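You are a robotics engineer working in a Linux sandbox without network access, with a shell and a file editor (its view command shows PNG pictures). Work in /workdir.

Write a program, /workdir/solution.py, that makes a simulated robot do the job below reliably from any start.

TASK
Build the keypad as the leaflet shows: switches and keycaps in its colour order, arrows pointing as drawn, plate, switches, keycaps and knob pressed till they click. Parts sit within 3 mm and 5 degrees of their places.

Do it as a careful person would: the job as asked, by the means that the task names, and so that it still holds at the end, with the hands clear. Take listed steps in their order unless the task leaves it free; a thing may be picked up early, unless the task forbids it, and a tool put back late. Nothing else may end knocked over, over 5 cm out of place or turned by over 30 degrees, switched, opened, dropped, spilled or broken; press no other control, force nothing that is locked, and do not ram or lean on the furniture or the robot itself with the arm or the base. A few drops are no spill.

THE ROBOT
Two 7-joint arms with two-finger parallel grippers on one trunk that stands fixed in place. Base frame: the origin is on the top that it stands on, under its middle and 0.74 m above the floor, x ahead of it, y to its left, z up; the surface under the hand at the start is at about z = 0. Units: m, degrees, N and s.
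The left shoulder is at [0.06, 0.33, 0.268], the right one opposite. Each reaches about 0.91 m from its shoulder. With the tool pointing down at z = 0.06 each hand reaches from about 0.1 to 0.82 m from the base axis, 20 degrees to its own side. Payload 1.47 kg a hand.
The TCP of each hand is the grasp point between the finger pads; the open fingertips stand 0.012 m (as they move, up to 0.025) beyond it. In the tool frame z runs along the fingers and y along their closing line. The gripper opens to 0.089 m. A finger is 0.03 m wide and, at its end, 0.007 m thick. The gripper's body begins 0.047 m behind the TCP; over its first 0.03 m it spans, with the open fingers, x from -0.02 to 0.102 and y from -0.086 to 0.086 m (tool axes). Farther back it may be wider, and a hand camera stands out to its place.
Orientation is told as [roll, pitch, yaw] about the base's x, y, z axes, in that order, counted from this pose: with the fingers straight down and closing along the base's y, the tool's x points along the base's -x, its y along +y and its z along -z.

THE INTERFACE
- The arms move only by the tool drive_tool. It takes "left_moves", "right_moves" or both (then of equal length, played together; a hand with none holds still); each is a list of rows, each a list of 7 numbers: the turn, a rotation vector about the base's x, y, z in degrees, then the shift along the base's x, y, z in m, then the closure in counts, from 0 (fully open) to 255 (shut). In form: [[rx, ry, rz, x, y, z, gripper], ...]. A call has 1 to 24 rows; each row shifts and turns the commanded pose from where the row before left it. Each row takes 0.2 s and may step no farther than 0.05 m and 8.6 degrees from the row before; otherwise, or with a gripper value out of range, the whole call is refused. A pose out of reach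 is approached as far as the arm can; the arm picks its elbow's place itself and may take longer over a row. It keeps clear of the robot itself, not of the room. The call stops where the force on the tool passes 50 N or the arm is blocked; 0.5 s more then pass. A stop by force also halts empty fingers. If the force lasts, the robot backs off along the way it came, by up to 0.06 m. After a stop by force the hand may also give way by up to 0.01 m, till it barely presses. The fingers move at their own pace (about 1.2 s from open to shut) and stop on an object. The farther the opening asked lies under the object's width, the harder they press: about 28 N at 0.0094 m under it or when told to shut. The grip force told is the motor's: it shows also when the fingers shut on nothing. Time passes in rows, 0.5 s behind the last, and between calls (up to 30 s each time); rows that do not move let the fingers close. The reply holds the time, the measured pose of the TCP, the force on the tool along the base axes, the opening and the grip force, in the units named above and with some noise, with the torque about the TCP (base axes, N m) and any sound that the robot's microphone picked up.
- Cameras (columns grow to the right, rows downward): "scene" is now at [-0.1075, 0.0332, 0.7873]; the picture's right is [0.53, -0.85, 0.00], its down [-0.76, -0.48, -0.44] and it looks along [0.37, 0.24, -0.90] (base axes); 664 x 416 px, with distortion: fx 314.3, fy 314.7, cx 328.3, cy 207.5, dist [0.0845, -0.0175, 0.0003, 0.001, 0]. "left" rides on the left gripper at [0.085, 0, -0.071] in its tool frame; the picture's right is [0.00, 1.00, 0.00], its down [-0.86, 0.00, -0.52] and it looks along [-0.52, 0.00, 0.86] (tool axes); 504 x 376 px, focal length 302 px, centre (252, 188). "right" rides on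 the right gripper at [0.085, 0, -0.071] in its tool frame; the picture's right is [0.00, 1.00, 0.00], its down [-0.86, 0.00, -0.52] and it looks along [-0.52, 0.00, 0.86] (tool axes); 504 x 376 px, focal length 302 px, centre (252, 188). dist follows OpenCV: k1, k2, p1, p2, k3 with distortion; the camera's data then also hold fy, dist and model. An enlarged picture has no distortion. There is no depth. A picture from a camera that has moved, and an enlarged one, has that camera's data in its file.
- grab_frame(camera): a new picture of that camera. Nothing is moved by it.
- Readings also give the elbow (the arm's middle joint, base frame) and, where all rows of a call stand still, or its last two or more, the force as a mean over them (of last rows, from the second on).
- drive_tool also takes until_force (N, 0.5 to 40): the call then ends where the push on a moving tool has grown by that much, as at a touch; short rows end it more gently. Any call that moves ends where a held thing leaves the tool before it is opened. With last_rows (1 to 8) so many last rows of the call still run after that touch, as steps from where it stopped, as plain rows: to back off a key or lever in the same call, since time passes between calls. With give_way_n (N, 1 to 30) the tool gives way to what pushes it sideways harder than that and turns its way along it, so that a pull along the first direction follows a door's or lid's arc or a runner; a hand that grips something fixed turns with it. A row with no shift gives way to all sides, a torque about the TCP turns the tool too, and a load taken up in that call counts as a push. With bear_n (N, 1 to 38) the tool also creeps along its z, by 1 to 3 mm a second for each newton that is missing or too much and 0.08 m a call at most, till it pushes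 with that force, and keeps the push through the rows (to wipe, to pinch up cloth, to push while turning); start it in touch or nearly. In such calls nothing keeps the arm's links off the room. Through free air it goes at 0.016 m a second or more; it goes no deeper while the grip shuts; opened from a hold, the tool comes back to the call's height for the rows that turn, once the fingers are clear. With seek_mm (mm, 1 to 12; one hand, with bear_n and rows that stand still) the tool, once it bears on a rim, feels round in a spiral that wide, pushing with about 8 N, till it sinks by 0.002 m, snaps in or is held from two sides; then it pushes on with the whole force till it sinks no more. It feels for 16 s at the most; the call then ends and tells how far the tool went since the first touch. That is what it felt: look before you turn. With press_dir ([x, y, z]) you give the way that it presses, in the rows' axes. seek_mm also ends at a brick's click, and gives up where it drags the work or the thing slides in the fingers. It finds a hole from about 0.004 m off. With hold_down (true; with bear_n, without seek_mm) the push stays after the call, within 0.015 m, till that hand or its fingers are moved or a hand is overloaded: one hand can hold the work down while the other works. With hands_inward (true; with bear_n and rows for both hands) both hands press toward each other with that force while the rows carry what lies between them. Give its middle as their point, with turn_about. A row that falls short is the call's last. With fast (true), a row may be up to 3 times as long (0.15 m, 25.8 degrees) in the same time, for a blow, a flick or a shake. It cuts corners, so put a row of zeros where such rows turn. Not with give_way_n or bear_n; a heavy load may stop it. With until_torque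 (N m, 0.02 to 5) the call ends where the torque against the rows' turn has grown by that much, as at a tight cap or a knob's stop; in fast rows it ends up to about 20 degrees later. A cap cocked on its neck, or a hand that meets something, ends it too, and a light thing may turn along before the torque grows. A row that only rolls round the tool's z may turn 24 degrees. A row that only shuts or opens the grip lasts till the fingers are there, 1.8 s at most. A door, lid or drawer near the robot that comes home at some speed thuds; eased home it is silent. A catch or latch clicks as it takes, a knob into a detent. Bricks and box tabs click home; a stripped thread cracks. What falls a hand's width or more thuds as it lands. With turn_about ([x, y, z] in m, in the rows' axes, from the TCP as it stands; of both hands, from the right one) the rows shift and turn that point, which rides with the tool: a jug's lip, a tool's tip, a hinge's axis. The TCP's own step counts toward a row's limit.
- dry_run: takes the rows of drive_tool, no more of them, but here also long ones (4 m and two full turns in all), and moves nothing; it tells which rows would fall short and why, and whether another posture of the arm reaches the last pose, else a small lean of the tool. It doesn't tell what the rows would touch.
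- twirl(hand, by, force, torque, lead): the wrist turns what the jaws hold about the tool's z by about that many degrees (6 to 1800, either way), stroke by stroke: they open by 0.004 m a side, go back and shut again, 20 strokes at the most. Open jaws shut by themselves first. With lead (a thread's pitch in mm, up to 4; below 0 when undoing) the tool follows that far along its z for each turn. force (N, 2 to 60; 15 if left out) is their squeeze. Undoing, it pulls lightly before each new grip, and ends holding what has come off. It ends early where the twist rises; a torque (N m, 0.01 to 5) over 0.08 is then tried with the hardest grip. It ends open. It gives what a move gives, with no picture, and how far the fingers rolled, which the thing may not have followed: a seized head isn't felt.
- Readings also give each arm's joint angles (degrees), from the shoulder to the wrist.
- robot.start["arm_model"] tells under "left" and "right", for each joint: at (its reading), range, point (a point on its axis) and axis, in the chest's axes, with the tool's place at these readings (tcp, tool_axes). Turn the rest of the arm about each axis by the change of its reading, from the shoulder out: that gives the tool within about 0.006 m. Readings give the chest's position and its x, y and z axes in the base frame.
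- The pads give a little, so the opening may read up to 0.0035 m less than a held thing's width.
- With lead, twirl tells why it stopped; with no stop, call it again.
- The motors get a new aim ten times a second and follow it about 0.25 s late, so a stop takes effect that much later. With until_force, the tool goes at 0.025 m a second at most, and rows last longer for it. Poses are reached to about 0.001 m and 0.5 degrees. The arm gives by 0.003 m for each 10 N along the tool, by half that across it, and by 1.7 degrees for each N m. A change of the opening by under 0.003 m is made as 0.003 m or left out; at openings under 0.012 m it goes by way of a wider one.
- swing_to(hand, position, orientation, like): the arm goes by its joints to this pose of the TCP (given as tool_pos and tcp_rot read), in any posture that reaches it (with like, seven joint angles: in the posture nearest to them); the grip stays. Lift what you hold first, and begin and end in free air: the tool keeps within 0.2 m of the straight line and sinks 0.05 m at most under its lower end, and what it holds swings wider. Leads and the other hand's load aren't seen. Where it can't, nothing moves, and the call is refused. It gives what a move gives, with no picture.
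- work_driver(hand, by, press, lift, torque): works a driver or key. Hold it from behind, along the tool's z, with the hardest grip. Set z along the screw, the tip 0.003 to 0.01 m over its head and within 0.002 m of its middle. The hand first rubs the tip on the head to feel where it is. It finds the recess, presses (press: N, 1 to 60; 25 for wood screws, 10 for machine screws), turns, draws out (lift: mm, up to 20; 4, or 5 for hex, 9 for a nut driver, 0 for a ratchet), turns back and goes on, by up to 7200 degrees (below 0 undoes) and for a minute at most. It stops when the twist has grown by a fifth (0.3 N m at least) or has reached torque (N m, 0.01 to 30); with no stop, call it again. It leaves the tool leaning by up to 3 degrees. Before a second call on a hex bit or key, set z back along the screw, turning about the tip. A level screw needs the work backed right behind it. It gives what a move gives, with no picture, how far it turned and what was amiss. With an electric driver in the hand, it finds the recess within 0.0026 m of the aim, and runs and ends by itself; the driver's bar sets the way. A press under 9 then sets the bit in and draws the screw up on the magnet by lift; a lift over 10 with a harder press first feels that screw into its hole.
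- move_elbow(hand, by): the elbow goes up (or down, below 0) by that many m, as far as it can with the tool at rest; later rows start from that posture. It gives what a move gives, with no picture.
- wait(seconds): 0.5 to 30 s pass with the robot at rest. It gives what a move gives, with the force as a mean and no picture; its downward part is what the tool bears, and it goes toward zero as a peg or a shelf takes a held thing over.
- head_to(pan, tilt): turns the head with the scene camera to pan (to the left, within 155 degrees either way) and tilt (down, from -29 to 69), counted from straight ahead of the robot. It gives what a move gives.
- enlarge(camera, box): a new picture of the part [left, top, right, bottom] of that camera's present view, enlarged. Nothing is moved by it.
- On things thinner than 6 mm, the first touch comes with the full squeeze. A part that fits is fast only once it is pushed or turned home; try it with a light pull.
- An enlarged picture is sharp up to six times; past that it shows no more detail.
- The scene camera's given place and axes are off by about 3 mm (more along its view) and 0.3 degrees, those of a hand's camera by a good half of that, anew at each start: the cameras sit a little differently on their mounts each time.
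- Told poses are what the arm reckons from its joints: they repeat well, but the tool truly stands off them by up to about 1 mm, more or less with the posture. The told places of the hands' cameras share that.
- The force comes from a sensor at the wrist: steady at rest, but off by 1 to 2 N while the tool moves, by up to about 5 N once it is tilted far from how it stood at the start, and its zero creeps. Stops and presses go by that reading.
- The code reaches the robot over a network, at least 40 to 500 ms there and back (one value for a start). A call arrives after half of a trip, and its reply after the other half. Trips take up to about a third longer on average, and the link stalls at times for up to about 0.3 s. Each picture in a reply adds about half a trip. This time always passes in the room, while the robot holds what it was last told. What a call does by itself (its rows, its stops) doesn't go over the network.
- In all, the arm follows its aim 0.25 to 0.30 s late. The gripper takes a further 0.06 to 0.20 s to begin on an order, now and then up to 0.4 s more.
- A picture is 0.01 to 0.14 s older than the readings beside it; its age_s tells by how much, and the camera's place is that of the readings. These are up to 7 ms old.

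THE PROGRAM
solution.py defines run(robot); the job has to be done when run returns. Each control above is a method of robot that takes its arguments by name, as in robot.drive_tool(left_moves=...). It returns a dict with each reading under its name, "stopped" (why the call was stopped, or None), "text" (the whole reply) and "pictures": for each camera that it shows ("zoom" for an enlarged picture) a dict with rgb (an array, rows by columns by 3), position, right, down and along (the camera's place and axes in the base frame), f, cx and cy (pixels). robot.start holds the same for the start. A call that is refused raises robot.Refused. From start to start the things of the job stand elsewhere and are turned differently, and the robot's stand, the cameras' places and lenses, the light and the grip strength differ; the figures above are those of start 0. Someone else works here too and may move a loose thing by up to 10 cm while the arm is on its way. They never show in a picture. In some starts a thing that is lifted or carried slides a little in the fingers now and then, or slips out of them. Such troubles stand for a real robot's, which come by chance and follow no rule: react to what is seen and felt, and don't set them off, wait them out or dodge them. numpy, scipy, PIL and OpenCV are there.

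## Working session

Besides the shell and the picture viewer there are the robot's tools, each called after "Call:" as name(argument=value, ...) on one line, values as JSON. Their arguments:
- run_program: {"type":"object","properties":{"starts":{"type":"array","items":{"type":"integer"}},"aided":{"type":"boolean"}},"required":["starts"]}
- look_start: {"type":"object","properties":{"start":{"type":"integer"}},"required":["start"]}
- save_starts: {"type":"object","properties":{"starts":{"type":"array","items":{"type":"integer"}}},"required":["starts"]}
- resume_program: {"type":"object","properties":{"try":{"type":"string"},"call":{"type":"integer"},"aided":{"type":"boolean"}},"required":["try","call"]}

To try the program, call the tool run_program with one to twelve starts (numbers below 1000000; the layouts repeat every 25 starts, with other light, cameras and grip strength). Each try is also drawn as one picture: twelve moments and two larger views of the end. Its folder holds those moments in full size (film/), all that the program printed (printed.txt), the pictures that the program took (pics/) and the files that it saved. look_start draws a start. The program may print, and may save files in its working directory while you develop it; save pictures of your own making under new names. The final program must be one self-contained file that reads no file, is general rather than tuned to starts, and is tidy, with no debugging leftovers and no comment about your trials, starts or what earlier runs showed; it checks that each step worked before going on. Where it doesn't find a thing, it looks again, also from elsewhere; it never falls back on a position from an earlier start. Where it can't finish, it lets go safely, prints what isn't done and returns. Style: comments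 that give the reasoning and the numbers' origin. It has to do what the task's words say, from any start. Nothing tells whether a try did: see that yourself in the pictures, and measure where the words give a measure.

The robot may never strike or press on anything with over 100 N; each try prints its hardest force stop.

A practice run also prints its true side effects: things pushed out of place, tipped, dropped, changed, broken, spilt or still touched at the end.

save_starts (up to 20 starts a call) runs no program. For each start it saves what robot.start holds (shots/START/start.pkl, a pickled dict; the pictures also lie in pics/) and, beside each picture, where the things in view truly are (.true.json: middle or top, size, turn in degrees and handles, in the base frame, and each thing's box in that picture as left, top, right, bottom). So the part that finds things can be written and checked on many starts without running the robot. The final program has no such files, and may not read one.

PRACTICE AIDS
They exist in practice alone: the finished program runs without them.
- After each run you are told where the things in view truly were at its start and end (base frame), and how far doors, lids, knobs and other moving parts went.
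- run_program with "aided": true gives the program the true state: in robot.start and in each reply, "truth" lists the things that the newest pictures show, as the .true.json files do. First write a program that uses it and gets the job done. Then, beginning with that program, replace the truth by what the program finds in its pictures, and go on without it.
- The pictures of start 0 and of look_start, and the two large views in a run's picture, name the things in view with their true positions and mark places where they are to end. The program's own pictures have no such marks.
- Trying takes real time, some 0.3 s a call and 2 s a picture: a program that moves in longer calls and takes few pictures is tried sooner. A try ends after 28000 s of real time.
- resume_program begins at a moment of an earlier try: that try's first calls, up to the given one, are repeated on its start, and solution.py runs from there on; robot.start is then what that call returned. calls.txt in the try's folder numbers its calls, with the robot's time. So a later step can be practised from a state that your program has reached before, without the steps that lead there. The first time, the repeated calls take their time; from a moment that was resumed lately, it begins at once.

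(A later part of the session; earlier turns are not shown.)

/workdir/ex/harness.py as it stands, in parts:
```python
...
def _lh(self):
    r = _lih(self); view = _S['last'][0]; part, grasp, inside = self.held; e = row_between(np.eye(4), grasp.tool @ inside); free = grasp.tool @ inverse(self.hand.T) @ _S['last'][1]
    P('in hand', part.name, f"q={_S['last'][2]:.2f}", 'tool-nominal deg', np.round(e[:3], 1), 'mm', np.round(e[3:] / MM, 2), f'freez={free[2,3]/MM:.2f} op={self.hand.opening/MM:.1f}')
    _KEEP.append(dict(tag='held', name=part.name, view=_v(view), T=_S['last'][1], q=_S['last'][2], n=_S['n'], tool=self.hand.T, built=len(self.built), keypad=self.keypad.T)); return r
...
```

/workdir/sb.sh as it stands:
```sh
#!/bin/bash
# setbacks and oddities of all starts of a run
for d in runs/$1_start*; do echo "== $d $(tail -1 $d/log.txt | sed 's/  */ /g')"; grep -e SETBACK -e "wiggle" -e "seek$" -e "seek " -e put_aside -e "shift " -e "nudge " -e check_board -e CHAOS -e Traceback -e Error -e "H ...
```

Call:
run_program(starts=[83,100,101,102,103,104,105,106,107,108,109,110])

```text
start 83: the program ran to its end; ended at 860 s after 523 calls; force stops 0; side effects: none; picture: runs/056_start83/film.png
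truly, at the start (base frame, m): keypad case middle [0.359, 0.181, 0.01], turned -159.0 degrees; keypad board middle [0.238, 0.153, 0.01], turned -67.0 degrees; switch plate middle [0.328, 0.018, 0.017], turned -87.0 degrees; red key switch middle [0.185, -0.02, 0.008], turned 98.0 degrees; blue key switch middle [0.337, 0.437, 0.014], turned -159.0 degrees; green keycap middle [0.122, 0.256, 0.006], turned -96.0 degrees; orange keycap middle [0.412, 0.304, 0.01], turned 21.0 degrees; purple keycap middle [0.2, 0.241, 0.006], turned -95.0 degrees; teal keycap middle [0.404, 0.375, 0.012], turned -106.0 degrees; volume knob middle [0.172, 0.06, 0.008], turned -92.0 degrees; leaflet middle [0.567, 0.134, 0.133], turned -90.0 degrees; plate holder middle [0.328, 0.018, 0.007], turned -87.0 degrees; switch holder middle [0.301, 0.375, 0.003], turned -93.0 degrees; phone case pack middle [0.798, -0.034, 0.248], turned -90.0 degrees; scrap tray middle [0.36, -0.19, 0.013], turned -90.0 degrees; earphone pack middle [0.787, -0.187, 0.248], turned -90.0 degrees
truly, at the end (base frame, m): keypad case middle [0.354, 0.182, 0.01], turned -161.0 degrees; keypad board middle [0.353, 0.182, 0.022], turned -161.0 degrees; switch plate middle [0.354, 0.182, 0.019], turned -161.0 degrees; red key switch middle [0.396, 0.196, 0.024], turned -71.0 degrees; green keycap middle [0.396, 0.196, 0.033], turned -161.0 degrees; orange keycap middle [0.378, 0.19, 0.033], turned 19.0 degrees; purple keycap middle [0.36, 0.184, 0.033], turned -161.0 degrees; teal keycap middle [0.342, 0.178, 0.033], turned -161.0 degrees; volume knob middle [0.315, 0.169, 0.03], turned 124.0 degrees; plate holder middle [0.328, 0.018, 0.007], turned -87.0 degrees; leaflet middle [0.567, 0.134, 0.133], turned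 -90.0 degrees; switch holder middle [0.301, 0.375, 0.003], turned -93.0 degrees; clear dome middle [0.395, -0.503, 0.026], turned -90.0 degrees; camera parts holder middle [0.33, -0.545, 0.003], turned -90.0 degrees; leaflet middle [0.599, -0.4, 0.133], turned -90.0 degrees; scrap tray middle [0.36, -0.19, 0.013], turned -90.0 degrees

start 100: the program ran to its end; ended at 813 s after 519 calls; force stops 0; side effects: none; picture: runs/056_start100/film.png
truly, at the start (base frame, m): keypad case middle [0.371, 0.168, 0.01], turned 180.0 degrees; keypad board middle [0.193, 0.045, 0.019], turned 38.0 degrees; switch plate middle [0.315, 0.027, 0.017], turned -92.0 degrees; red key switch middle [0.225, 0.275, 0.008], turned 83.0 degrees; blue key switch middle [0.149, 0.145, 0.008], turned 142.0 degrees; brown key switch middle [0.181, 0.222, 0.008], turned 28.0 degrees; yellow key switch middle [0.252, 0.2, 0.008], turned -101.0 degrees; green keycap middle [0.305, 0.419, 0.012], turned -76.0 degrees; orange keycap middle [0.29, 0.528, 0.006], turned 170.0 degrees; purple keycap middle [0.049, 0.205, 0.006], turned 142.0 degrees; teal keycap middle [0.253, 0.156, 0.006], turned -74.0 degrees; volume knob middle [0.36, 0.294, 0.008], turned -83.0 degrees; leaflet middle [0.555, 0.22, 0.133], turned -89.0 degrees; plate holder middle [0.315, 0.027, 0.007], turned -92.0 degrees; phone case pack middle [0.748, 0.016, 0.248], turned -90.0 degrees; switch holder middle [0.244, 0.406, 0.003], turned -82.0 degrees
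truly, at the end (base frame, m): keypad case middle [0.342, 0.182, 0.01], turned 177.0 degrees; keypad board middle [0.341, 0.183, 0.022], turned 177.0 degrees; switch plate middle [0.342, 0.182, 0.019], turned 177.0 degrees; red key switch middle [0.387, 0.18, 0.024], turned -93.0 degrees; blue key switch middle [0.368, 0.181, 0.024], turned 87.0 degrees; brown key switch middle [0.349, 0.182, 0.024], turned -93.0 degrees; yellow key switch middle [0.33, 0.183, 0.024], turned -3.0 degrees; purple keycap middle [0.349, 0.182, 0.033], turned 178.0 degrees; teal keycap middle [0.33, 0.183, 0.033], turned -179.0 degrees; volume knob middle [0.301, 0.185, 0.03], turned -77.0 degrees; plate holder middle [0.315, 0.027, 0.007], turned -92.0 degrees; leaflet middle [0.555, 0.22, 0.133], turned -89.0 degrees; switch holder middle [0.244, 0.406, 0.003], turned -82.0 degrees; clear dome middle [0.345, -0.453, 0.026], turned -90.0 degrees; camera parts holder middle [0.28, -0.495, 0.003], turned -90.0 degrees; scrap tray middle [0.31, -0.14, 0.013], turned -90.0 degrees

start 101: the program ran to its end; ended at 770 s after 545 calls; force stops 0; side effects: none; picture: runs/056_start101/film.png
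truly, at the start (base frame, m): keypad case middle [0.268, 0.158, 0.01], turned 30.0 degrees; keypad board middle [0.174, -0.058, 0.015], turned -38.0 degrees; switch plate middle [0.3, 0.001, 0.017], turned -86.0 degrees; blue key switch middle [0.369, 0.322, 0.014], turned 151.0 degrees; yellow key switch middle [0.366, 0.147, 0.008], turned 79.0 degrees; orange keycap middle [0.443, 0.032, 0.006], turned -84.0 degrees; purple keycap middle [0.374, 0.415, 0.006], turned 151.0 degrees; teal keycap middle [0.417, 0.153, 0.006], turned -161.0 degrees; volume knob middle [0.157, 0.169, 0.008], turned 171.0 degrees; plate holder middle [0.3, 0.001, 0.007], turned -86.0 degrees; leaflet middle [0.599, 0.17, 0.133], turned -90.0 degrees; switch holder middle [0.327, 0.301, 0.003], turned -93.0 degrees; scrap tray middle [0.36, -0.19, 0.013], turned -90.0 degrees; new lens middle [0.25, -0.23, 0.012], turned -90.0 degrees; phone case pack middle [0.798, -0.033, 0.248], turned -90.0 degrees
truly, at the end (base frame, m): keypad case middle [0.269, 0.158, 0.01], turned 30.0 degrees; switch plate middle [0.269, 0.158, 0.019], turned 30.0 degrees; blue key switch middle [0.247, 0.145, 0.024], turned -60.0 degrees; green keycap middle [0.23, 0.135, 0.033], turned 31.0 degrees; orange keycap middle [0.247, 0.145, 0.033], turned 120.0 degrees; purple keycap middle [0.263, 0.154, 0.033], turned 31.0 degrees; teal keycap middle [0.28, 0.164, 0.033], turned 31.0 degrees; volume knob middle [0.303, 0.178, 0.03], turned 11.0 degrees; switch holder middle [0.327, 0.301, 0.003], turned -93.0 degrees; plate holder middle [0.3, 0.001, 0.007], turned -86.0 degrees; leaflet middle [0.599, 0.17, 0.133], turned -90.0 degrees; clear dome middle [0.395, -0.503, 0.026], turned -90.0 degrees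; camera parts holder middle [0.33, -0.545, 0.003], turned -90.0 degrees; leaflet middle [0.599, -0.4, 0.133], turned -90.0 degrees; scrap tray middle [0.36, -0.19, 0.013], turned -90.0 degrees; new lens middle [0.25, -0.23, 0.012], turned -90.0 degrees

start 102: the program ran to its end; ended at 602 s after 438 calls; force stops 0; side effects: none; picture: runs/056_start102/film.png
truly, at the start (base frame, m): keypad case middle [0.203, 0.164, 0.01], turned 5.0 degrees; keypad board middle [0.112, -0.052, 0.017], turned -121.0 degrees; switch plate middle [0.217, 0.027, 0.017], turned -96.0 degrees; red key switch middle [0.372, 0.223, 0.008], turned 153.0 degrees; blue key switch middle [0.325, 0.253, 0.008], turned -65.0 degrees; brown key switch middle [0.345, 0.421, 0.014], turned 9.0 degrees; yellow key switch middle [0.259, 0.396, 0.014], turned -66.0 degrees; green keycap middle [0.332, 0.33, 0.012], turned 116.0 degrees; orange keycap middle [0.058, 0.13, 0.006], turned 57.0 degrees; purple keycap middle [0.306, 0.149, 0.006], turned 79.0 degrees; teal keycap middle [0.277, 0.472, 0.006], turned 95.0 degrees; volume knob middle [0.106, 0.203, 0.008], turned -78.0 degrees; phone case pack middle [0.698, -0.033, 0.248], turned -90.0 degrees; holder pack middle [0.7, -0.033, 0.488], turned -90.0 degrees; earphone pack middle [0.688, -0.187, 0.248], turned -90.0 degrees; switch holder middle [0.248, 0.359, 0.003], turned -88.0 degrees
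truly, at the end (base frame, m): keypad case middle [0.202, 0.164, 0.01], turned 5.0 degrees; keypad board middle [0.202, 0.164, 0.022], turned 5.0 degrees; switch plate middle [0.202, 0.164, 0.019], turned 5.0 degrees; red key switch middle [0.157, 0.16, 0.024], turned -85.0 degrees; blue key switch middle [0.176, 0.162, 0.024], turned 95.0 degrees; yellow key switch middle [0.214, 0.165, 0.024], turned -84.0 degrees; green keycap middle [0.157, 0.16, 0.033], turned 5.0 degrees; orange keycap middle [0.176, 0.162, 0.033], turned 95.0 degrees; purple keycap middle [0.195, 0.164, 0.033], turned 5.0 degrees; teal keycap middle [0.214, 0.165, 0.033], turned 6.0 degrees; volume knob middle [0.242, 0.168, 0.03], turned -21.0 degrees; plate holder middle [0.217, 0.027, 0.007], turned -96.0 degrees; switch holder middle [0.248, 0.359, 0.003], turned -88.0 degrees; leaflet middle [0.499, 0.189, 0.133], turned -90.0 degrees; clear dome middle [0.295, -0.503, 0.026], turned -90.0 degrees; leaflet middle [0.499, -0.4, 0.133], turned -90.0 degrees

start 103: the program ran to its end; ended at 678 s after 526 calls; force stops 0; side effects: none; picture: runs/056_start103/film.png
truly, at the start (base frame, m): keypad case middle [0.268, 0.23, 0.01], turned -77.0 degrees; keypad board middle [0.38, 0.143, 0.014], turned 23.0 degrees; switch plate middle [0.27, 0.04, 0.017], turned -90.0 degrees; red key switch middle [0.168, 0.212, 0.008], turned -166.0 degrees; blue key switch middle [0.375, 0.364, 0.014], turned 176.0 degrees; brown key switch middle [0.073, 0.248, 0.008], turned 38.0 degrees; yellow key switch middle [0.119, 0.184, 0.008], turned 141.0 degrees; green keycap middle [0.394, 0.4, 0.008], turned 15.0 degrees; orange keycap middle [0.401, 0.282, 0.006],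 turned 88.0 degrees; volume knob middle [0.151, 0.258, 0.008], turned -22.0 degrees; phone case pack middle [0.748, 0.017, 0.248], turned -90.0 degrees; earphone pack middle [0.738, -0.137, 0.248], turned -90.0 degrees; leaflet middle [0.551, 0.23, 0.133], turned -91.0 degrees; scrap tray middle [0.31, -0.14, 0.013], turned -90.0 degrees; plate holder middle [0.27, 0.04, 0.007], turned -90.0 degrees; switch holder middle [0.272, 0.384, 0.003], turned -91.0 degrees
truly, at the end (base frame, m): keypad case middle [0.268, 0.229, 0.01], turned -77.0 degrees; keypad board middle [0.268, 0.229, 0.022], turned -77.0 degrees; switch plate middle [0.268, 0.229, 0.019], turned -77.0 degrees; red key switch middle [0.258, 0.273, 0.024], turned -167.0 degrees; yellow key switch middle [0.271, 0.218, 0.024], turned -167.0 degrees; green keycap middle [0.258, 0.273, 0.033], turned -77.0 degrees; orange keycap middle [0.262, 0.255, 0.033], turned 103.0 degrees; purple keycap middle [0.267, 0.236, 0.033], turned -77.0 degrees; teal keycap middle [0.271, 0.218, 0.033], turned -77.0 degrees; volume knob middle [0.277, 0.19, 0.03], turned -36.0 degrees; plate holder middle [0.27, 0.04, 0.007], turned -90.0 degrees; switch holder middle [0.272, 0.384, 0.003], turned -91.0 degrees; leaflet middle [0.551, 0.23, 0.133], turned -91.0 degrees; clear dome middle [0.345, -0.453, 0.026], turned -90.0 degrees; camera parts holder middle [0.28, -0.495, 0.003], turned -90.0 degrees; scrap tray middle [0.31, -0.14, 0.013], turned -90.0 degrees

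start 104: the program ran to its end; ended at 676 s after 514 calls; force stops 0; side effects: none; picture: runs/056_start104/film.png
truly, at the start (base frame, m): keypad case middle [0.311, 0.211, 0.01], turned 51.0 degrees; keypad board middle [0.151, -0.026, 0.015], turned -162.0 degrees; switch plate middle [0.286, 0.036, 0.017], turned -96.0 degrees; red key switch middle [0.103, 0.238, 0.008], turned 94.0 degrees; blue key switch middle [0.406, 0.254, 0.008], turned 127.0 degrees; brown key switch middle [0.198, 0.266, 0.008], turned -128.0 degrees; green keycap middle [0.302, 0.512, 0.006], turned 175.0 degrees; orange keycap middle [0.408, 0.489, 0.006], turned 25.0 degrees; purple keycap middle [0.301, 0.38, 0.012], turned 91.0 degrees; teal keycap middle [0.366, 0.328, 0.012], turned -63.0 degrees; volume knob middle [0.199, 0.186, 0.008], turned 11.0 degrees; leaflet middle [0.543, 0.234, 0.133], turned -92.0 degrees; plate holder middle [0.286, 0.036, 0.007], turned -96.0 degrees; phone case pack middle [0.748, 0.017, 0.248], turned -90.0 degrees; switch holder middle [0.27, 0.387, 0.003], turned -90.0 degrees; scrap tray middle [0.31, -0.14, 0.013], turned -90.0 degrees
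truly, at the end (base frame, m): keypad case middle [0.311, 0.211, 0.01], turned 52.0 degrees; keypad board middle [0.311, 0.211, 0.022], turned 52.0 degrees; switch plate middle [0.311, 0.211, 0.019], turned 52.0 degrees; brown key switch middle [0.307, 0.206, 0.024], turned -38.0 degrees; yellow key switch middle [0.319, 0.22, 0.024], turned -39.0 degrees; green keycap middle [0.283, 0.176, 0.033], turned 51.0 degrees; orange keycap middle [0.295, 0.191, 0.033], turned 141.0 degrees; purple keycap middle [0.307, 0.206, 0.033], turned 51.0 degrees; teal keycap middle [0.319, 0.22, 0.033], turned 52.0 degrees; volume knob middle [0.336, 0.243, 0.03], turned 21.0 degrees; leaflet middle [0.543, 0.234, 0.133], turned -92.0 degrees; switch holder middle [0.27, 0.388, 0.003], turned -90.0 degrees; plate holder middle [0.286, 0.036, 0.007], turned -96.0 degrees; clear dome middle [0.345, -0.453, 0.026], turned -90.0 degrees; camera parts holder middle [0.28, -0.495, 0.003], turned -90.0 degrees; leaflet middle [0.549, -0.35, 0.133], turned -90.0 degrees

start 105: the program ran to its end; ended at 820 s after 448 calls; force stops 0; side effects: none; picture: runs/056_start105/film.png
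truly, at the start (base frame, m): keypad case middle [0.298, 0.159, 0.01], turned 1.0 degrees; keypad board middle [0.15, -0.001, 0.019], turned -64.0 degrees; switch plate middle [0.261, -0.026, 0.017], turned -83.0 degrees; red key switch middle [0.325, 0.224, 0.014], turned 170.0 degrees; blue key switch middle [0.419, 0.21, 0.008], turned 121.0 degrees; brown key switch middle [0.284, 0.278, 0.014], turned -179.0 degrees; yellow key switch middle [0.204, 0.101, 0.008], turned -56.0 degrees; green keycap middle [0.058, 0.243, 0.006], turned 120.0 degrees; orange keycap middle [0.197, 0.17, 0.006], turned 134.0 degrees; purple keycap middle [0.387, 0.102, 0.006], turned 172.0 degrees; volume knob middle [0.442, -0.125, 0.008], turned -58.0 degrees; leaflet middle [0.55, 0.125, 0.133], turned -90.0 degrees; phone case pack middle [0.748, -0.083, 0.248], turned -90.0 degrees; plate holder middle [0.261, -0.026, 0.007], turned -83.0 degrees; switch holder middle [0.27, 0.287, 0.003], turned -90.0 degrees; earphone pack middle [0.738, -0.237, 0.248], turned -90.0 degrees
truly, at the end (base frame, m): keypad case middle [0.298, 0.159, 0.01], turned 1.0 degrees; keypad board middle [0.298, 0.159, 0.022], turned 1.0 degrees; switch plate middle [0.298, 0.159, 0.019], turned 1.0 degrees; red key switch middle [0.253, 0.159, 0.024], turned 1.0 degrees; blue key switch middle [0.273, 0.159, 0.024], turned -88.0 degrees; yellow key switch middle [0.311, 0.159, 0.024], turned -89.0 degrees; green keycap middle [0.253, 0.159, 0.033], turned 0.0 degrees; orange keycap middle [0.273, 0.159, 0.033], turned -89.0 degrees; purple keycap middle [0.292, 0.159, 0.033], turned 1.0 degrees; teal keycap middle [0.311, 0.159, 0.033], turned 1.0 degrees; volume knob middle [0.338, 0.16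, 0.03], turned 79.0 degrees; leaflet middle [0.55, 0.125, 0.133], turned -90.0 degrees; switch holder middle [0.27, 0.287, 0.003], turned -90.0 degrees; plate holder middle [0.261, -0.026, 0.007], turned -83.0 degrees; clear dome middle [0.345, -0.553, 0.026], turned -90.0 degrees; camera parts holder middle [0.28, -0.595, 0.003], turned -90.0 degrees

start 106: the program ran to its end; ended at 721 s after 527 calls; force stops 0; side effects: none; picture: runs/056_start106/film.png
truly, at the start (base frame, m): keypad case middle [0.307, 0.144, 0.01], turned 26.0 degrees; keypad board middle [0.193, 0.291, 0.016], turned -91.0 degrees; switch plate middle [0.22, -0.01, 0.017], turned -90.0 degrees; red key switch middle [0.315, 0.238, 0.008], turned 158.0 degrees; brown key switch middle [0.307, 0.461, 0.008], turned 121.0 degrees; yellow key switch middle [0.072, 0.159, 0.008], turned -42.0 degrees; green keycap middle [0.238, 0.285, 0.012], turned 13.0 degrees; orange keycap middle [0.222, 0.323, 0.012], turned 169.0 degrees; purple keycap middle [0.202, 0.186, 0.006], turned 0.0 degrees; teal keycap middle [0.117, 0.233, 0.006], turned -111.0 degrees; volume knob middle [0.093, 0.102, 0.008], turned -86.0 degrees; phone case pack middle [0.698, -0.034, 0.248], turned -90.0 degrees; holder pack middle [0.7, -0.034, 0.488], turned -90.0 degrees; card reader pack middle [0.695, 0.12, 0.488], turned -90.0 degrees; leaflet middle [0.5, 0.187, 0.133], turned -88.0 degrees; earphone pack middle [0.687, -0.187, 0.248], turned -90.0 degrees
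truly, at the end (base frame, m): keypad case middle [0.307, 0.143, 0.01], turned 26.0 degrees; keypad board middle [0.307, 0.143, 0.022], turned 26.0 degrees; switch plate middle [0.307, 0.143, 0.019], turned 26.0 degrees; red key switch middle [0.266, 0.123, 0.024], turned -64.0 degrees; yellow key switch middle [0.318, 0.149, 0.024], turned 26.0 degrees; green keycap middle [0.266, 0.123, 0.033], turned 26.0 degrees; orange keycap middle [0.283, 0.132, 0.033], turned -154.0 degrees; purple keycap middle [0.301, 0.14, 0.033], turned 26.0 degrees; teal keycap middle [0.318, 0.149, 0.033], turned 26.0 degrees; volume knob middle [0.343, 0.161, 0.03], turned 133.0 degrees; leaflet middle [0.5, 0.187, 0.133], turned -88.0 degrees; switch holder middle [0.268, 0.348, 0.003], turned -93.0 degrees; plate holder middle [0.22, -0.01, 0.007], turned -90.0 degrees; clear dome middle [0.295, -0.503, 0.026], turned -90.0 degrees; leaflet middle [0.499, -0.4, 0.133], turned -90.0 degrees; camera parts holder middle [0.23, -0.545, 0.003], turned -90.0 degrees

start 107: the program ran to its end; ended at 677 s after 467 calls; force stops 0; side effects: none; picture: runs/056_start107/film.png
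truly, at the start (base frame, m): keypad case middle [0.29, 0.225, 0.01], turned -85.0 degrees; keypad board middle [0.218, -0.041, 0.015], turned 92.0 degrees; switch plate middle [0.308, 0.042, 0.017], turned -97.0 degrees; red key switch middle [0.352, 0.231, 0.008], turned 94.0 degrees; blue key switch middle [0.396, 0.259, 0.008], turned 69.0 degrees; yellow key switch middle [0.211, 0.267, 0.008], turned -152.0 degrees; green keycap middle [0.128, 0.252, 0.006], turned -30.0 degrees; purple keycap middle [0.105, 0.09, 0.006], turned 162.0 degrees; teal keycap middle [0.402, 0.194, 0.006], turned 91.0 degrees; volume knob middle [0.146, 0.116, 0.008], turned 115.0 degrees; leaflet middle [0.54, 0.226, 0.133], turned -90.0 degrees; plate holder middle [0.308, 0.042, 0.007], turned -97.0 degrees; phone case pack middle [0.748, 0.017, 0.248], turned -90.0 degrees; switch holder middle [0.26, 0.411, 0.003], turned -76.0 degrees; earphone pack middle [0.738, -0.137, 0.248], turned -90.0 degrees; scrap tray middle [0.31, -0.14, 0.013], turned -90.0 degrees
truly, at the end (base frame, m): keypad case middle [0.289, 0.226, 0.01], turned -85.0 degrees; keypad board middle [0.289, 0.226, 0.022], turned -85.0 degrees; switch plate middle [0.289, 0.226, 0.019], turned -85.0 degrees; red key switch middle [0.286, 0.271, 0.024], turned 95.0 degrees; blue key switch middle [0.287, 0.252, 0.024], turned 95.0 degrees; yellow key switch middle [0.29, 0.214, 0.024], turned 95.0 degrees; green keycap middle [0.286, 0.271, 0.033], turned -85.0 degrees; orange keycap middle [0.287, 0.252, 0.033], turned 95.0 degrees; purple keycap middle [0.289, 0.233, 0.033], turned -85.0 degrees; teal keycap middle [0.29, 0.214, 0.033], turned -85.0 degrees; volume knob middle [0.292, 0.186, 0.03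], turned -174.0 degrees; plate holder middle [0.308, 0.042, 0.007], turned -97.0 degrees; leaflet middle [0.54, 0.226, 0.133], turned -90.0 degrees; switch holder middle [0.26, 0.411, 0.003], turned -76.0 degrees; clear dome middle [0.345, -0.453, 0.026], turned -90.0 degrees; camera parts holder middle [0.28, -0.495, 0.003], turned -90.0 degrees

start 108: the program ran to its end; ended at 991 s after 554 calls; force stops 0; side effects: none; picture: runs/056_start108/film.png
truly, at the start (base frame, m): keypad case middle [0.359, 0.181, 0.01], turned -159.0 degrees; keypad board middle [0.238, 0.153, 0.01], turned -67.0 degrees; switch plate middle [0.328, 0.018, 0.017], turned -87.0 degrees; red key switch middle [0.185, -0.02, 0.008], turned 98.0 degrees; blue key switch middle [0.337, 0.437, 0.014], turned -159.0 degrees; green keycap middle [0.122, 0.256, 0.006], turned -96.0 degrees; orange keycap middle [0.412, 0.304, 0.01], turned 21.0 degrees; purple keycap middle [0.2, 0.241, 0.006], turned -95.0 degrees; teal keycap middle [0.404, 0.375, 0.012], turned -106.0 degrees; volume knob middle [0.172, 0.06, 0.008], turned -92.0 degrees; leaflet middle [0.567, 0.134, 0.133], turned -90.0 degrees; phone case pack middle [0.798, -0.034, 0.248], turned -90.0 degrees; plate holder middle [0.328, 0.018, 0.007], turned -87.0 degrees; switch holder middle [0.301, 0.375, 0.003], turned -93.0 degrees; earphone pack middle [0.787, -0.187, 0.248], turned -90.0 degrees; scrap tray middle [0.36, -0.19, 0.013], turned -90.0 degrees
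truly, at the end (base frame, m): keypad case middle [0.36, 0.181, 0.01], turned -159.0 degrees; switch plate middle [0.36, 0.181, 0.019], turned -159.0 degrees; red key switch middle [0.402, 0.197, 0.024], turned -69.0 degrees; blue key switch middle [0.384, 0.19, 0.024], turned 111.0 degrees; brown key switch middle [0.366, 0.183, 0.024], turned 21.0 degrees; yellow key switch middle [0.349, 0.176, 0.024], turned 111.0 degrees; green keycap middle [0.402, 0.197, 0.033], turned -159.0 degrees; orange keycap middle [0.384, 0.19, 0.033], turned 20.0 degrees; purple keycap middle [0.366, 0.183, 0.033], turned -159.0 degrees; teal keycap middle [0.349, 0.176, 0.033], turned -159.0 degrees; volume knob middle [0.322, 0.167, 0.03], turned 126.0 degrees; plate holder middle [0.328, 0.018, 0.007], turned -87.0 degrees; leaflet middle [0.567, 0.134, 0.133], turned -90.0 degrees; switch holder middle [0.301, 0.375, 0.003], turned -93.0 degrees; clear dome middle [0.395, -0.503, 0.026], turned -90.0 degrees; camera parts holder middle [0.33, -0.545, 0.003], turned -90.0 degrees

start 109: the program ran to its end; ended at 805 s after 503 calls; force stops 0; side effects: none; picture: runs/056_start109/film.png
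truly, at the start (base frame, m): keypad case middle [0.15, 0.261, 0.01], turned 89.0 degrees; keypad board middle [0.196, -0.148, 0.02], turned 28.0 degrees; switch plate middle [0.299, -0.101, 0.017], turned -97.0 degrees; red key switch middle [0.095, 0.099, 0.008], turned -120.0 degrees; blue key switch middle [0.268, 0.36, 0.008], turned -170.0 degrees; brown key switch middle [0.32, 0.264, 0.014], turned -65.0 degrees; yellow key switch middle [0.431, 0.077, 0.008], turned 64.0 degrees; green keycap middle [0.136, -0.052, 0.006], turned -161.0 degrees; orange keycap middle [0.373, 0.019, 0.006], turned 86.0 degrees; purple keycap middle [0.526, 0.352, 0.006], turned -40.0 degrees; teal keycap middle [0.382, 0.12, 0.006], turned -166.0 degrees; volume knob middle [0.14, 0.061, 0.008], turned 72.0 degrees; leaflet middle [0.596, 0.106, 0.133], turned -91.0 degrees; plate holder middle [0.299, -0.101, 0.007], turned -97.0 degrees; phone case pack middle [0.798, -0.134, 0.248], turned -90.0 degrees; switch holder middle [0.318, 0.239, 0.003], turned -91.0 degrees
truly, at the end (base frame, m): keypad case middle [0.219, 0.094, 0.01], turned 89.0 degrees; keypad board middle [0.218, 0.095, 0.022], turned 89.0 degrees; switch plate middle [0.219, 0.094, 0.019], turned 89.0 degrees; red key switch middle [0.218, 0.049, 0.024], turned -1.0 degrees; brown key switch middle [0.219, 0.088, 0.024], turned 89.0 degrees; yellow key switch middle [0.219, 0.107, 0.024], turned -91.0 degrees; green keycap middle [0.218, 0.049, 0.033], turned 89.0 degrees; orange keycap middle [0.218, 0.069, 0.033], turned 89.0 degrees; purple keycap middle [0.219, 0.088, 0.033], turned 88.0 degrees; teal keycap middle [0.219, 0.107, 0.033], turned 89.0 degrees; volume knob middle [0.219, 0.135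, 0.03], turned -65.0 degrees; switch holder middle [0.318, 0.239, 0.003], turned -91.0 degrees; plate holder middle [0.299, -0.101, 0.007], turned -97.0 degrees; clear dome middle [0.395, -0.603, 0.026], turned -90.0 degrees; camera parts holder middle [0.33, -0.645, 0.003], turned -90.0 degrees; new lens middle [0.25, -0.33, 0.012], turned -90.0 degrees

start 110: the program ran to its end; ended at 832 s after 564 calls; force stops 0; side effects: none; picture: runs/056_start110/film.png
truly, at the start (base frame, m): keypad case middle [0.403, 0.169, 0.01], turned 179.0 degrees; keypad board middle [0.137, 0.205, 0.01], turned 17.0 degrees; switch plate middle [0.302, -0.031, 0.017], turned -90.0 degrees; red key switch middle [0.274, 0.13, 0.008], turned 57.0 degrees; blue key switch middle [0.145, 0.056, 0.008], turned -15.0 degrees; brown key switch middle [0.426, 0.337, 0.014], turned -155.0 degrees; yellow key switch middle [0.292, 0.181, 0.008], turned -38.0 degrees; green keycap middle [0.464, 0.273, 0.006], turned -2.0 degrees; orange keycap middle [0.431, 0.105, 0.006], turned 71.0 degrees; purple keycap middle [0.195, 0.264, 0.006], turned 162.0 degrees; teal keycap middle [0.15, 0.295, 0.006], turned -134.0 degrees; volume knob middle [0.297, 0.225, 0.008], turned 51.0 degrees; leaflet middle [0.593, 0.115, 0.133], turned -92.0 degrees; plate holder middle [0.302, -0.031, 0.007], turned -90.0 degrees; phone case pack middle [0.798, -0.034, 0.248], turned -90.0 degrees; switch holder middle [0.32, 0.337, 0.003], turned -90.0 degrees
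truly, at the end (base frame, m): keypad case middle [0.39, 0.184, 0.01], turned 180.0 degrees; switch plate middle [0.39, 0.184, 0.019], turned 180.0 degrees; red key switch middle [0.435, 0.184, 0.024], turned 180.0 degrees; yellow key switch middle [0.378, 0.184, 0.024], turned 0.0 degrees; orange keycap middle [0.416, 0.184, 0.033], turned 180.0 degrees; purple keycap middle [0.397, 0.184, 0.033], turned 180.0 degrees; teal keycap middle [0.378, 0.184, 0.033], turned 180.0 degrees; volume knob middle [0.351, 0.185, 0.03], turned -113.0 degrees; switch holder middle [0.32, 0.337, 0.003], turned -90.0 degrees; leaflet middle [0.593, 0.115, 0.133], turned -92.0 degrees; plate holder middle [0.302, -0.031, 0.007], turned -90.0 degrees; clear dome middle [0.395, -0.503, 0.026], turned -90.0 degrees; camera parts holder middle [0.33, -0.545, 0.003], turned -90.0 degrees; leaflet middle [0.599, -0.4, 0.133], turned -90.0 degrees; scrap tray middle [0.36, -0.19, 0.013], turned -90.0 degrees; new lens middle [0.25, -0.23, 0.012], turned -90.0 degrees
```

```bash
cd /workdir; ./sb.sh 056 | sed -e 's/[0-9]* wiggle [0-9.]*;//g' | cut -c1-600; for d in runs/056_start*; do echo -n "$(grep -c 'HEARD snap' $d/log.txt) "; cat $d/printed.txt; done; echo; grep -n "attempt teal" runs/056_start100/log.txt; awk '/attempt teal/{f=1} /attempt knob/{f=0} f' runs/056_start100/log.txt | sed -e 's/  */ /g' -e 's/tool-nominal //' -e 's/ j \[.*//' | grep -v -e straighten -e "None \[" -e "by as muc" | cut -c1-150
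```

```text
== runs/056_start100 [ 519 813] END real 1113 pics 104
97 seek;127 put_aside;151 seek;189 seek;201 seek;202 seek;230 put_aside;254 seek;363 seek;389 put_aside;428 SETBACK a finger met something beside the teal keycap;438 put_aside;462 seek;
== runs/056_start101 [ 545 770] END real 1000 pics 114
84  the held thing left the tool; the comman [0.3011, 0.0007, 0.0659] ;84 ! arm was stopped on its way;100 check_board;116  the held thing left the tool; the comman [0.2943, 0.079, 0.0803] ;116 ! arm was stopped on its way;132 check_board;245 put_aside;372  the held thing left the tool; the comman [0.3077, 0.1104, 0.09] [;372 ! arm was stopped on its way;398 put_aside;
== runs/056_start102 [ 438 602] END real 826 pics 92
134 seek;389 put_aside;
== runs/056_start103 [ 526 678] END real 900 pics 104
124 put_aside;212 ! brown switch slips in the fingers;214 put_aside;263 put_aside;313 put_aside;434 put_aside;482 put_aside;
== runs/056_start104 [ 514 676] END real 880 pics 107
68 seek;131 put_aside;216 put_aside;263 put_aside;390 ! purple keycap has moved;
== runs/056_start105 [ 448 819] END real 996 pics 94
247 put_aside;366 put_aside;
== runs/056_start106 [ 527 721] END real 938 pics 111
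62 put_aside;172 ! fingers missed the blue switch;192 ! blue switch has moved;291 put_aside;367 put_aside;450 put_aside;
== runs/056_start107 [ 467 677] END real 907 pics 97
130 seek;226 put_aside;277 put_aside;324 put_aside;
== runs/056_start108 [ 554 990] END real 1200 pics 107
233 put_aside;299 put_aside;317  the held thing left the tool; the comman [0.2095, 0.126, 0.0712] ;317 ! arm was stopped on its way;343 put_aside;358 put_aside;446 put_aside;
== runs/056_start109 [ 503 805] END real 1001 pics 102
37 shift case;47 put_aside;73  the held thing left the tool; the comman [0.2229, -0.1431, 0.0859];73 ! arm was stopped on its way;101  the held thing left the tool; the comman [0.24, 0.0329, 0.0864] [;101 ! arm was stopped on its way;392 put_aside;
== runs/056_start110 [ 564 832] END real 1090 pics 113
41 shift case;50 put_aside;76 put_aside;222 ! fingers missed the brown switch;240 ! brown switch has moved;337 put_aside;425 SETBACK a finger met something beside the purple keycap;435 put_aside;490 put_aside;546 seek;
== runs/056_start83 [ 523 860] END real 1073 pics 99
96 seek;236 put_aside;303 SETBACK a finger met something beside the green keycap;322 put_aside;407 put_aside;
10 10 10 10 10 10 10 10 10 10 10 10 
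303:[ 421    664] attempt teal keycap
311:[ 429    677] attempt teal keycap
323:[ 444    702] attempt teal keycap
[ 421 664] attempt teal keycap
[ 421 664] take teal keycap [4]
[ 425 670] see teal keycap (255.4,154.8,0.7 y-73.5 t0.6) q=0.92 OK (255.2,155.3,0.0 y-73.5 t0.0)
[ 427 672] grasp G(fine=True askew=0 c=0.0 (6.5,0.0,26.3 y0.0 t180.0)) world (257.0,149.1,26.3 y0.0 t180.0)
[ 428 675] SETBACK a finger met something beside the teal keycap
[ 429 677] attempt teal keycap
[ 429 677] take teal keycap [4]
[ 433 682] see teal keycap (254.8,155.0,0.6 y-73.4 t0.1) q=0.96 OK (254.8,155.0,0.0 y-73.4 t0.0)
[ 435 684] grasp G(fine=False askew=0 c=12.8 (0.0,9.8,29.5 y90.0 t135.0)) world (264.2,157.8,29.5 y16.6 t135.0)
[ 437 690] gripped 18.1
[ 438 692] -> True 
[ 438 692] put_aside
[ 439 692] in hand teal keycap q=0.65 deg [ 0. 1.1 -0.1] mm [-0.29 -0.99 -0.28] freez=0.37 op=18.1
[ 444 702] -> False 
[ 444 702] attempt teal keycap
[ 444 702] take teal keycap [4]
[ 448 706] see teal keycap (301.3,248.9,0.8 y-59.4 t0.5) q=0.93 OK (301.0,249.3,0.0 y-59.4 t0.0)
[ 450 708] grasp G(fine=True askew=0 c=0.0 (6.5,0.0,26.3 y0.0 t180.0)) world (304.3,243.7,26.3 y0.0 t180.0)
[ 452 714] gripped 18.1
[ 453 716] -> True 
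[ 453 716] insert
[ 456 720] see case (348.7,176.3,0.3 y-178.4 t0.0) q=0.87 OK (348.9,176.3,0.0 y-178.4 t0.0)
[ 457 720] in hand teal keycap q=0.88 deg [ 0.2 -0.4 -0. ] mm [-0.1 0.01 1.06] freez=1.07 op=18.1
[ 458 723] part in seat frame (0.0,0.2,10.2 y0.0 t0.2) [ 0.3 0.7 -0.7]
[ 459 723] keypad moved [-0.89 -0.68] 0.05
[ 461 726] part in seat frame (0.7,-0.1,4.8 y-0.0 t0.2) [-0.4 0.5 -0.8]
[ 461 726] wiggle 1.500
[ 462 728] part in seat frame (0.9,0.3,2.3 y-0.2 t0.2) [-5.4 0.7 8.1]
[ 462 728] seek
[ 463 738] -> False 
[ 463 738] part in seat frame (-0.3,0.2,2.2 y-0.5 t0.6) [-2.1 -2.7 9.6]
[ 464 740] press teal keycap
[ 475 753] HEARD snap [-4.8, 3.7, 19.2]
[ 480 757] see case (342.6,181.4,0.8 y177.5 t0.1) q=0.84 OK (343.1,181.4,0.0 y177.5 t0.0)
[ 481 757] seated True teal keycap (0.0,-0.2,0.0 y3.5 t0.0) q=0.62
[ 481 757] -> True 
```

```bash
cd /workdir && grep -h "seated True" runs/05[346]_start*/log.txt | grep keycap | sed -e 's/.*(\(.*\) y\(.*\) t.*/\2/' | awk '{a=$1<0?-$1:$1; h[int(a*2)/2]++} END {for (k in h) print k, h[k]}' | sort -n | tr '\n' ';'; echo; grep "seated True" runs/05[346]_start*/log.txt | grep keycap | awk '{ match($0, / y-?[0-9.]+ t/); y=substr($0,RSTART+2,RLENGTH-4)+0; if (y>1.5||y<-1.5) print }' | sed 's/  */ /g' | cut -c1-140
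```

```text
0 107;0.5 12;3.5 1;
runs/056_start100/log.txt:[ 481 757] seated True teal keycap (0.0,-0.2,0.0 y3.5 t0.0) q=0.62
```

```bash
cd /workdir && grep -e "attempt" -e "seat frame" -e "keypad moved" -e "in hand" -e seek -e "see case" -e seated -e HEARD -e "sank" runs/056_start100/log.txt | sed -e 's/  */ /g' -e 's/tool-nominal //' -e 's/ j \[.*//' -e 's/^\[ *\([0-9]*\) *[0-9]*\]/\1/' -e 's/ OK (.*/ OK/' -e 's/part in seat frame/psf/' | cut -c1-110 | head -120
```

```text
4 attempt board
21 see case (317.3,25.0,7.8 y88.1 t0.6) q=0.56 NO 
41 see case (374.7,166.9,2.1 y0.4 t0.6) q=0.92 OK
45 see case (372.0,167.4,0.6 y0.5 t0.1) q=0.86 OK
51 see case (372.1,167.4,1.3 y0.0 t0.1) q=0.85 OK
65 see case (370.5,166.4,0.1 y-179.8 t0.0) q=0.92 OK
66 in hand board q=0.79 deg [-0.5 0.2 -0.3] mm [-0.18 0.18 -0.95] freez=-1.25 op=8.8
67 psf (0.0,0.3,10.8 y-0.3 t0.4) [ 0.2 -0.5 -0.3]
68 keypad moved [-0.28 -0.53] 0.11
70 psf (0.1,-0.2,-0.2 y0.1 t0.2) [-0.3 0. 0.2]
70 psf (0.1,-0.2,-0.2 y0.1 t0.2) [-0.3 0. 0.2]
70 psf (0.1,-0.0,-0.2 y0.1 t0.2) [-0.3 0. 0.2]
75 see case (370.9,166.2,0.4 y-179.8 t0.1) q=0.89 OK
76 seated True board (0.0,-0.2,0.0 y0.1 t0.0) q=0.85
76 attempt plate
91 see case (370.9,167.8,0.0 y-179.8 t0.0) q=0.79 OK
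92 in hand plate q=0.90 deg [ 0.4 -0.3 -0. ] mm [0.13 0.01 0.25] freez=0.43 op=50.0
93 psf (-0.4,0.3,23.7 y0.2 t0.4) [ 0.2 0.2 -0.6]
94 keypad moved [ 0.08 -0.3 ] 0.17
96 psf (-0.4,0.1,7.0 y0.0 t0.2) [ 0.1 -0.1 0.7]
97 psf (-0.9,0.2,3.3 y0.0 t0.4) [-0.8 0.1 3.2]
97 seek
98 psf (3.6,-3.0,1.4 y-1.2 t0.9) [-3.5 -5.8 8.1]
98 psf (-0.3,0.2,1.4 y-1.2 t0.9) [-3.5 -5.8 8.1]
112 HEARD snap [-5.7, 3.7, 25.5]
117 see case (367.2,170.7,0.8 y179.3 t0.1) q=0.89 OK
118 seated True plate (-0.1,-0.0,0.0 y0.0 t0.0) q=0.78
118 attempt red switch
128 in hand red switch q=0.88 deg [-0.9 -0.3 -0.2] mm [0.04 0.31 1.43] freez=0.97 op=15.5
133 attempt red switch
145 see case (367.4,170.5,0.6 y179.3 t0.0) q=0.96 OK
146 in hand red switch q=0.77 deg [ 0.2 -0.6 -0. ] mm [0.26 0.03 0.9 ] freez=1.28 op=14.4
147 psf (0.2,-0.2,12.3 y0.0 t0.1) [ 0.1 0.4 -0.1]
148 keypad moved [0. 0.] 0.0
150 psf (0.2,0.3,5.8 y0.0 t0.1) [ 0. 0.6 -0.3]
151 psf (0.3,0.3,2.7 y-0.2 t0.2) [-2.4 -0.6 1.5]
151 seek
152 psf (-0.7,0.1,2.4 y0.9 t1.5) [-1.1 0.9 7.7]
165 HEARD snap [-5.7, 2.2, 20.3]
170 see case (363.8,170.7,0.7 y-179.2 t0.1) q=0.92 OK
171 seated True red switch (-0.4,-0.1,0.0 y-0.0 t0.0) q=0.72
171 attempt blue switch
183 see case (363.3,170.5,0.5 y-179.2 t0.0) q=0.96 OK
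184 in hand blue switch q=0.78 deg [ 0.8 -0.6 0. ] mm [0.24 0.13 0.05] freez=0.25 op=14.4
185 psf (0.4,-0.1,12.3 y-0.2 t0.1) [ 0.3 0.3 -0.6]
186 keypad moved [0. 0.] 0.0
188 psf (0.5,0.2,5.3 y-0.2 t0.1) [-0.2 0.3 -0.6]
189 psf (0.7,0.1,2.5 y-0.2 t0.3) [-3.5 1.9 7.5]
189 seek
190 psf (-0.1,0.3,2.4 y-1.4 t0.4) [-2.5 -3.9 10.7]
195 see case (355.6,178.3,0.5 y-177.8 t0.0) q=0.96 OK
196 in hand blue switch q=0.78 deg [ 0.8 -0.7 0. ] mm [0.25 0.16 0.07] freez=0.27 op=14.4
197 psf (-0.4,0.1,11.4 y-0.0 t0.2) [ 0.3 0.3 -0.3]
198 keypad moved [-0.21 -0.37] -0.03
200 psf (-0.1,0.3,6.4 y-0.0 t0.2) [-0.2 0.4 0.4]
201 psf (-0.7,0.6,6.4 y-0.0 t0.3) [-2.5 1.2 6.9]
201 seek
202 stopped: stopped in row 2 (left hand): it sank and bears again, or is held from [0.3746, 0.1766, 0.0499] [
202 psf (2.1,2.2,2.8 y1.0 t0.5) [-0.8 -2.8 0.4]
202 seek
203 psf (-0.1,-0.6,2.2 y1.7 t0.9) [-5.9 2.3 6.1]
215 HEARD snap [-4.5, 2.2, 16.5]
220 see case (355.1,176.8,0.7 y-175.8 t0.1) q=0.92 OK
221 seated True blue switch (-0.3,-0.1,0.0 y0.1 t0.0) q=0.69
221 attempt brown switch
231 in hand brown switch q=0.70 deg [-0.4 -1.5 -0. ] mm [ 0.16 -0.21 -0.54] freez=-0.37 op=15.5
236 attempt brown switch
248 see case (355.0,176.9,0.4 y-175.8 t0.0) q=0.88 OK
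249 in hand brown switch q=0.78 deg [ 0.2 -0.6 -0. ] mm [0.06 0.03 1.48] freez=1.71 op=14.4
250 psf (0.2,-0.3,11.6 y-0.3 t0.2) [ 0.2 0.3 -0.5]
251 keypad moved [0. 0.] 0.0
253 psf (0.4,-0.4,5.6 y-0.3 t0.2) [-0.2 0.4 -0.7]
254 psf (0.4,-0.3,2.4 y0.0 t0.3) [-2.7 1.3 5.2]
254 seek
255 stopped: stopped in row 2 (left hand): it sank and bears again, or is held from [0.3544, 0.1787, 0.0487] [
255 psf (-0.1,-0.0,3.0 y-0.6 t0.2) [-0.1 -3. -0.2]
259 see case (352.6,179.4,0.4 y-176.3 t0.0) q=0.88 OK
260 in hand brown switch q=0.77 deg [ 0.2 -0.5 0. ] mm [0.02 0.01 1.39] freez=1.58 op=14.4
261 psf (0.4,-0.9,12.0 y-0.0 t0.1) [ 0.8 -0.1 -0.6]
262 keypad moved [0. 0.] 0.0
264 psf (0.4,-0.6,5.5 y-0.0 t0.1) [ 0.2 0.4 -0.5]
265 HEARD snap [-5.0, 3.0, 11.1]
265 psf (0.3,-0.5,1.7 y-0.1 t0.2) [-5. 3. 11.1]
265 psf (-0.0,0.1,1.7 y-0.1 t0.2) [-5. 3. 11.1]
271 see case (353.3,179.7,0.6 y-176.6 t0.1) q=0.86 OK
272 seated True brown switch (-0.0,-0.1,0.0 y0.2 t0.0) q=0.77
272 attempt yellow switch
284 see case (354.2,181.2,0.6 y-176.6 t0.0) q=0.86 OK
285 in hand yellow switch q=0.81 deg [-0.1 0.3 -0. ] mm [-0.16 -0. 1.05] freez=1.39 op=14.4
286 psf (0.3,0.0,11.7 y0.0 t0.2) [ 0.1 0.2 -0.8]
287 keypad moved [0.32 0.19] -0.01
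289 psf (0.1,0.3,2.3 y0.0 t0.2) [ 0.4 0.2 -0.7]
289 psf (0.1,0.3,2.3 y0.0 t0.2) [ 0.4 0.2 -0.7]
289 psf (-0.1,-0.1,2.3 y0.0 t0.2) [ 0.4 0.2 -0.7]
301 HEARD snap [-4.9, 2.9, 22.2]
306 see case (354.3,180.9,0.6 y-176.6 t0.0) q=0.87 OK
307 seated True yellow switch (0.3,-0.1,0.0 y-0.0 t0.0) q=0.82
307 attempt green keycap
319 see case (354.1,180.7,0.2 y-176.6 t0.1) q=0.87 OK
320 in hand green keycap q=0.75 deg [ 0.1 0.7 -0. ] mm [-0.38 0.02 0.11] freez=0.50 op=18.1
321 psf (0.3,-0.8,10.4 y0.2 t0.2) [ 0.1 0.1 -0.5]
322 keypad moved [0.21 0.36] -0.08
324 psf (-0.2,-0.4,2.3 y0.0 t0.1) [0.2 0.4 0.1]
325 psf (-0.4,0.0,2.1 y-0.1 t0.1) [-2.4 0. 7.1]
325 psf (-0.0,0.1,2.1 y-0.1 t0.1) [-2.4 0. 7.1]
338 HEARD snap [-5.5, 3.7, 21.1]
343 see case (354.3,180.6,0.3 y-176.6 t0.1) q=0.88 OK
344 seated True green keycap (0.3,-0.0,0.0 y0.1 t0.0) q=0.62
344 attempt orange keycap
357 see case (354.3,180.8,0.4 y-176.6 t0.0) q=0.83 OK
358 in hand orange keycap q=0.71 deg [ 0.5 0.7 -0. ] mm [-0.11 0.05 0.13] freez=0.21 op=18.1
359 psf (-0.3,-0.2,11.1 y0.1 t0.3) [ 0.5 0.6 -0.9]
360 keypad moved [0.69 0.23] 0.04
362 psf (-0.9,0.5,2.6 y0.0 t0.3) [0.1 0.6 0.1]
363 psf (-1.0,0.6,2.3 y-0.2 t0.3) [-3.6 1.6 8.2]
363 seek
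364 psf (-0.5,0.4,2.3 y-1.8 t1.2) [ 6.9 -0.3 4.7]
374 HEARD snap [-4.0, 2.1, 12.4]
379 see case (348.0,177.2,0.5 y-178.7 t0.1) q=0.87 OK
380 seated True orange keycap (0.4,0.0,0.0 y0.5 t0.0) q=0.72
```

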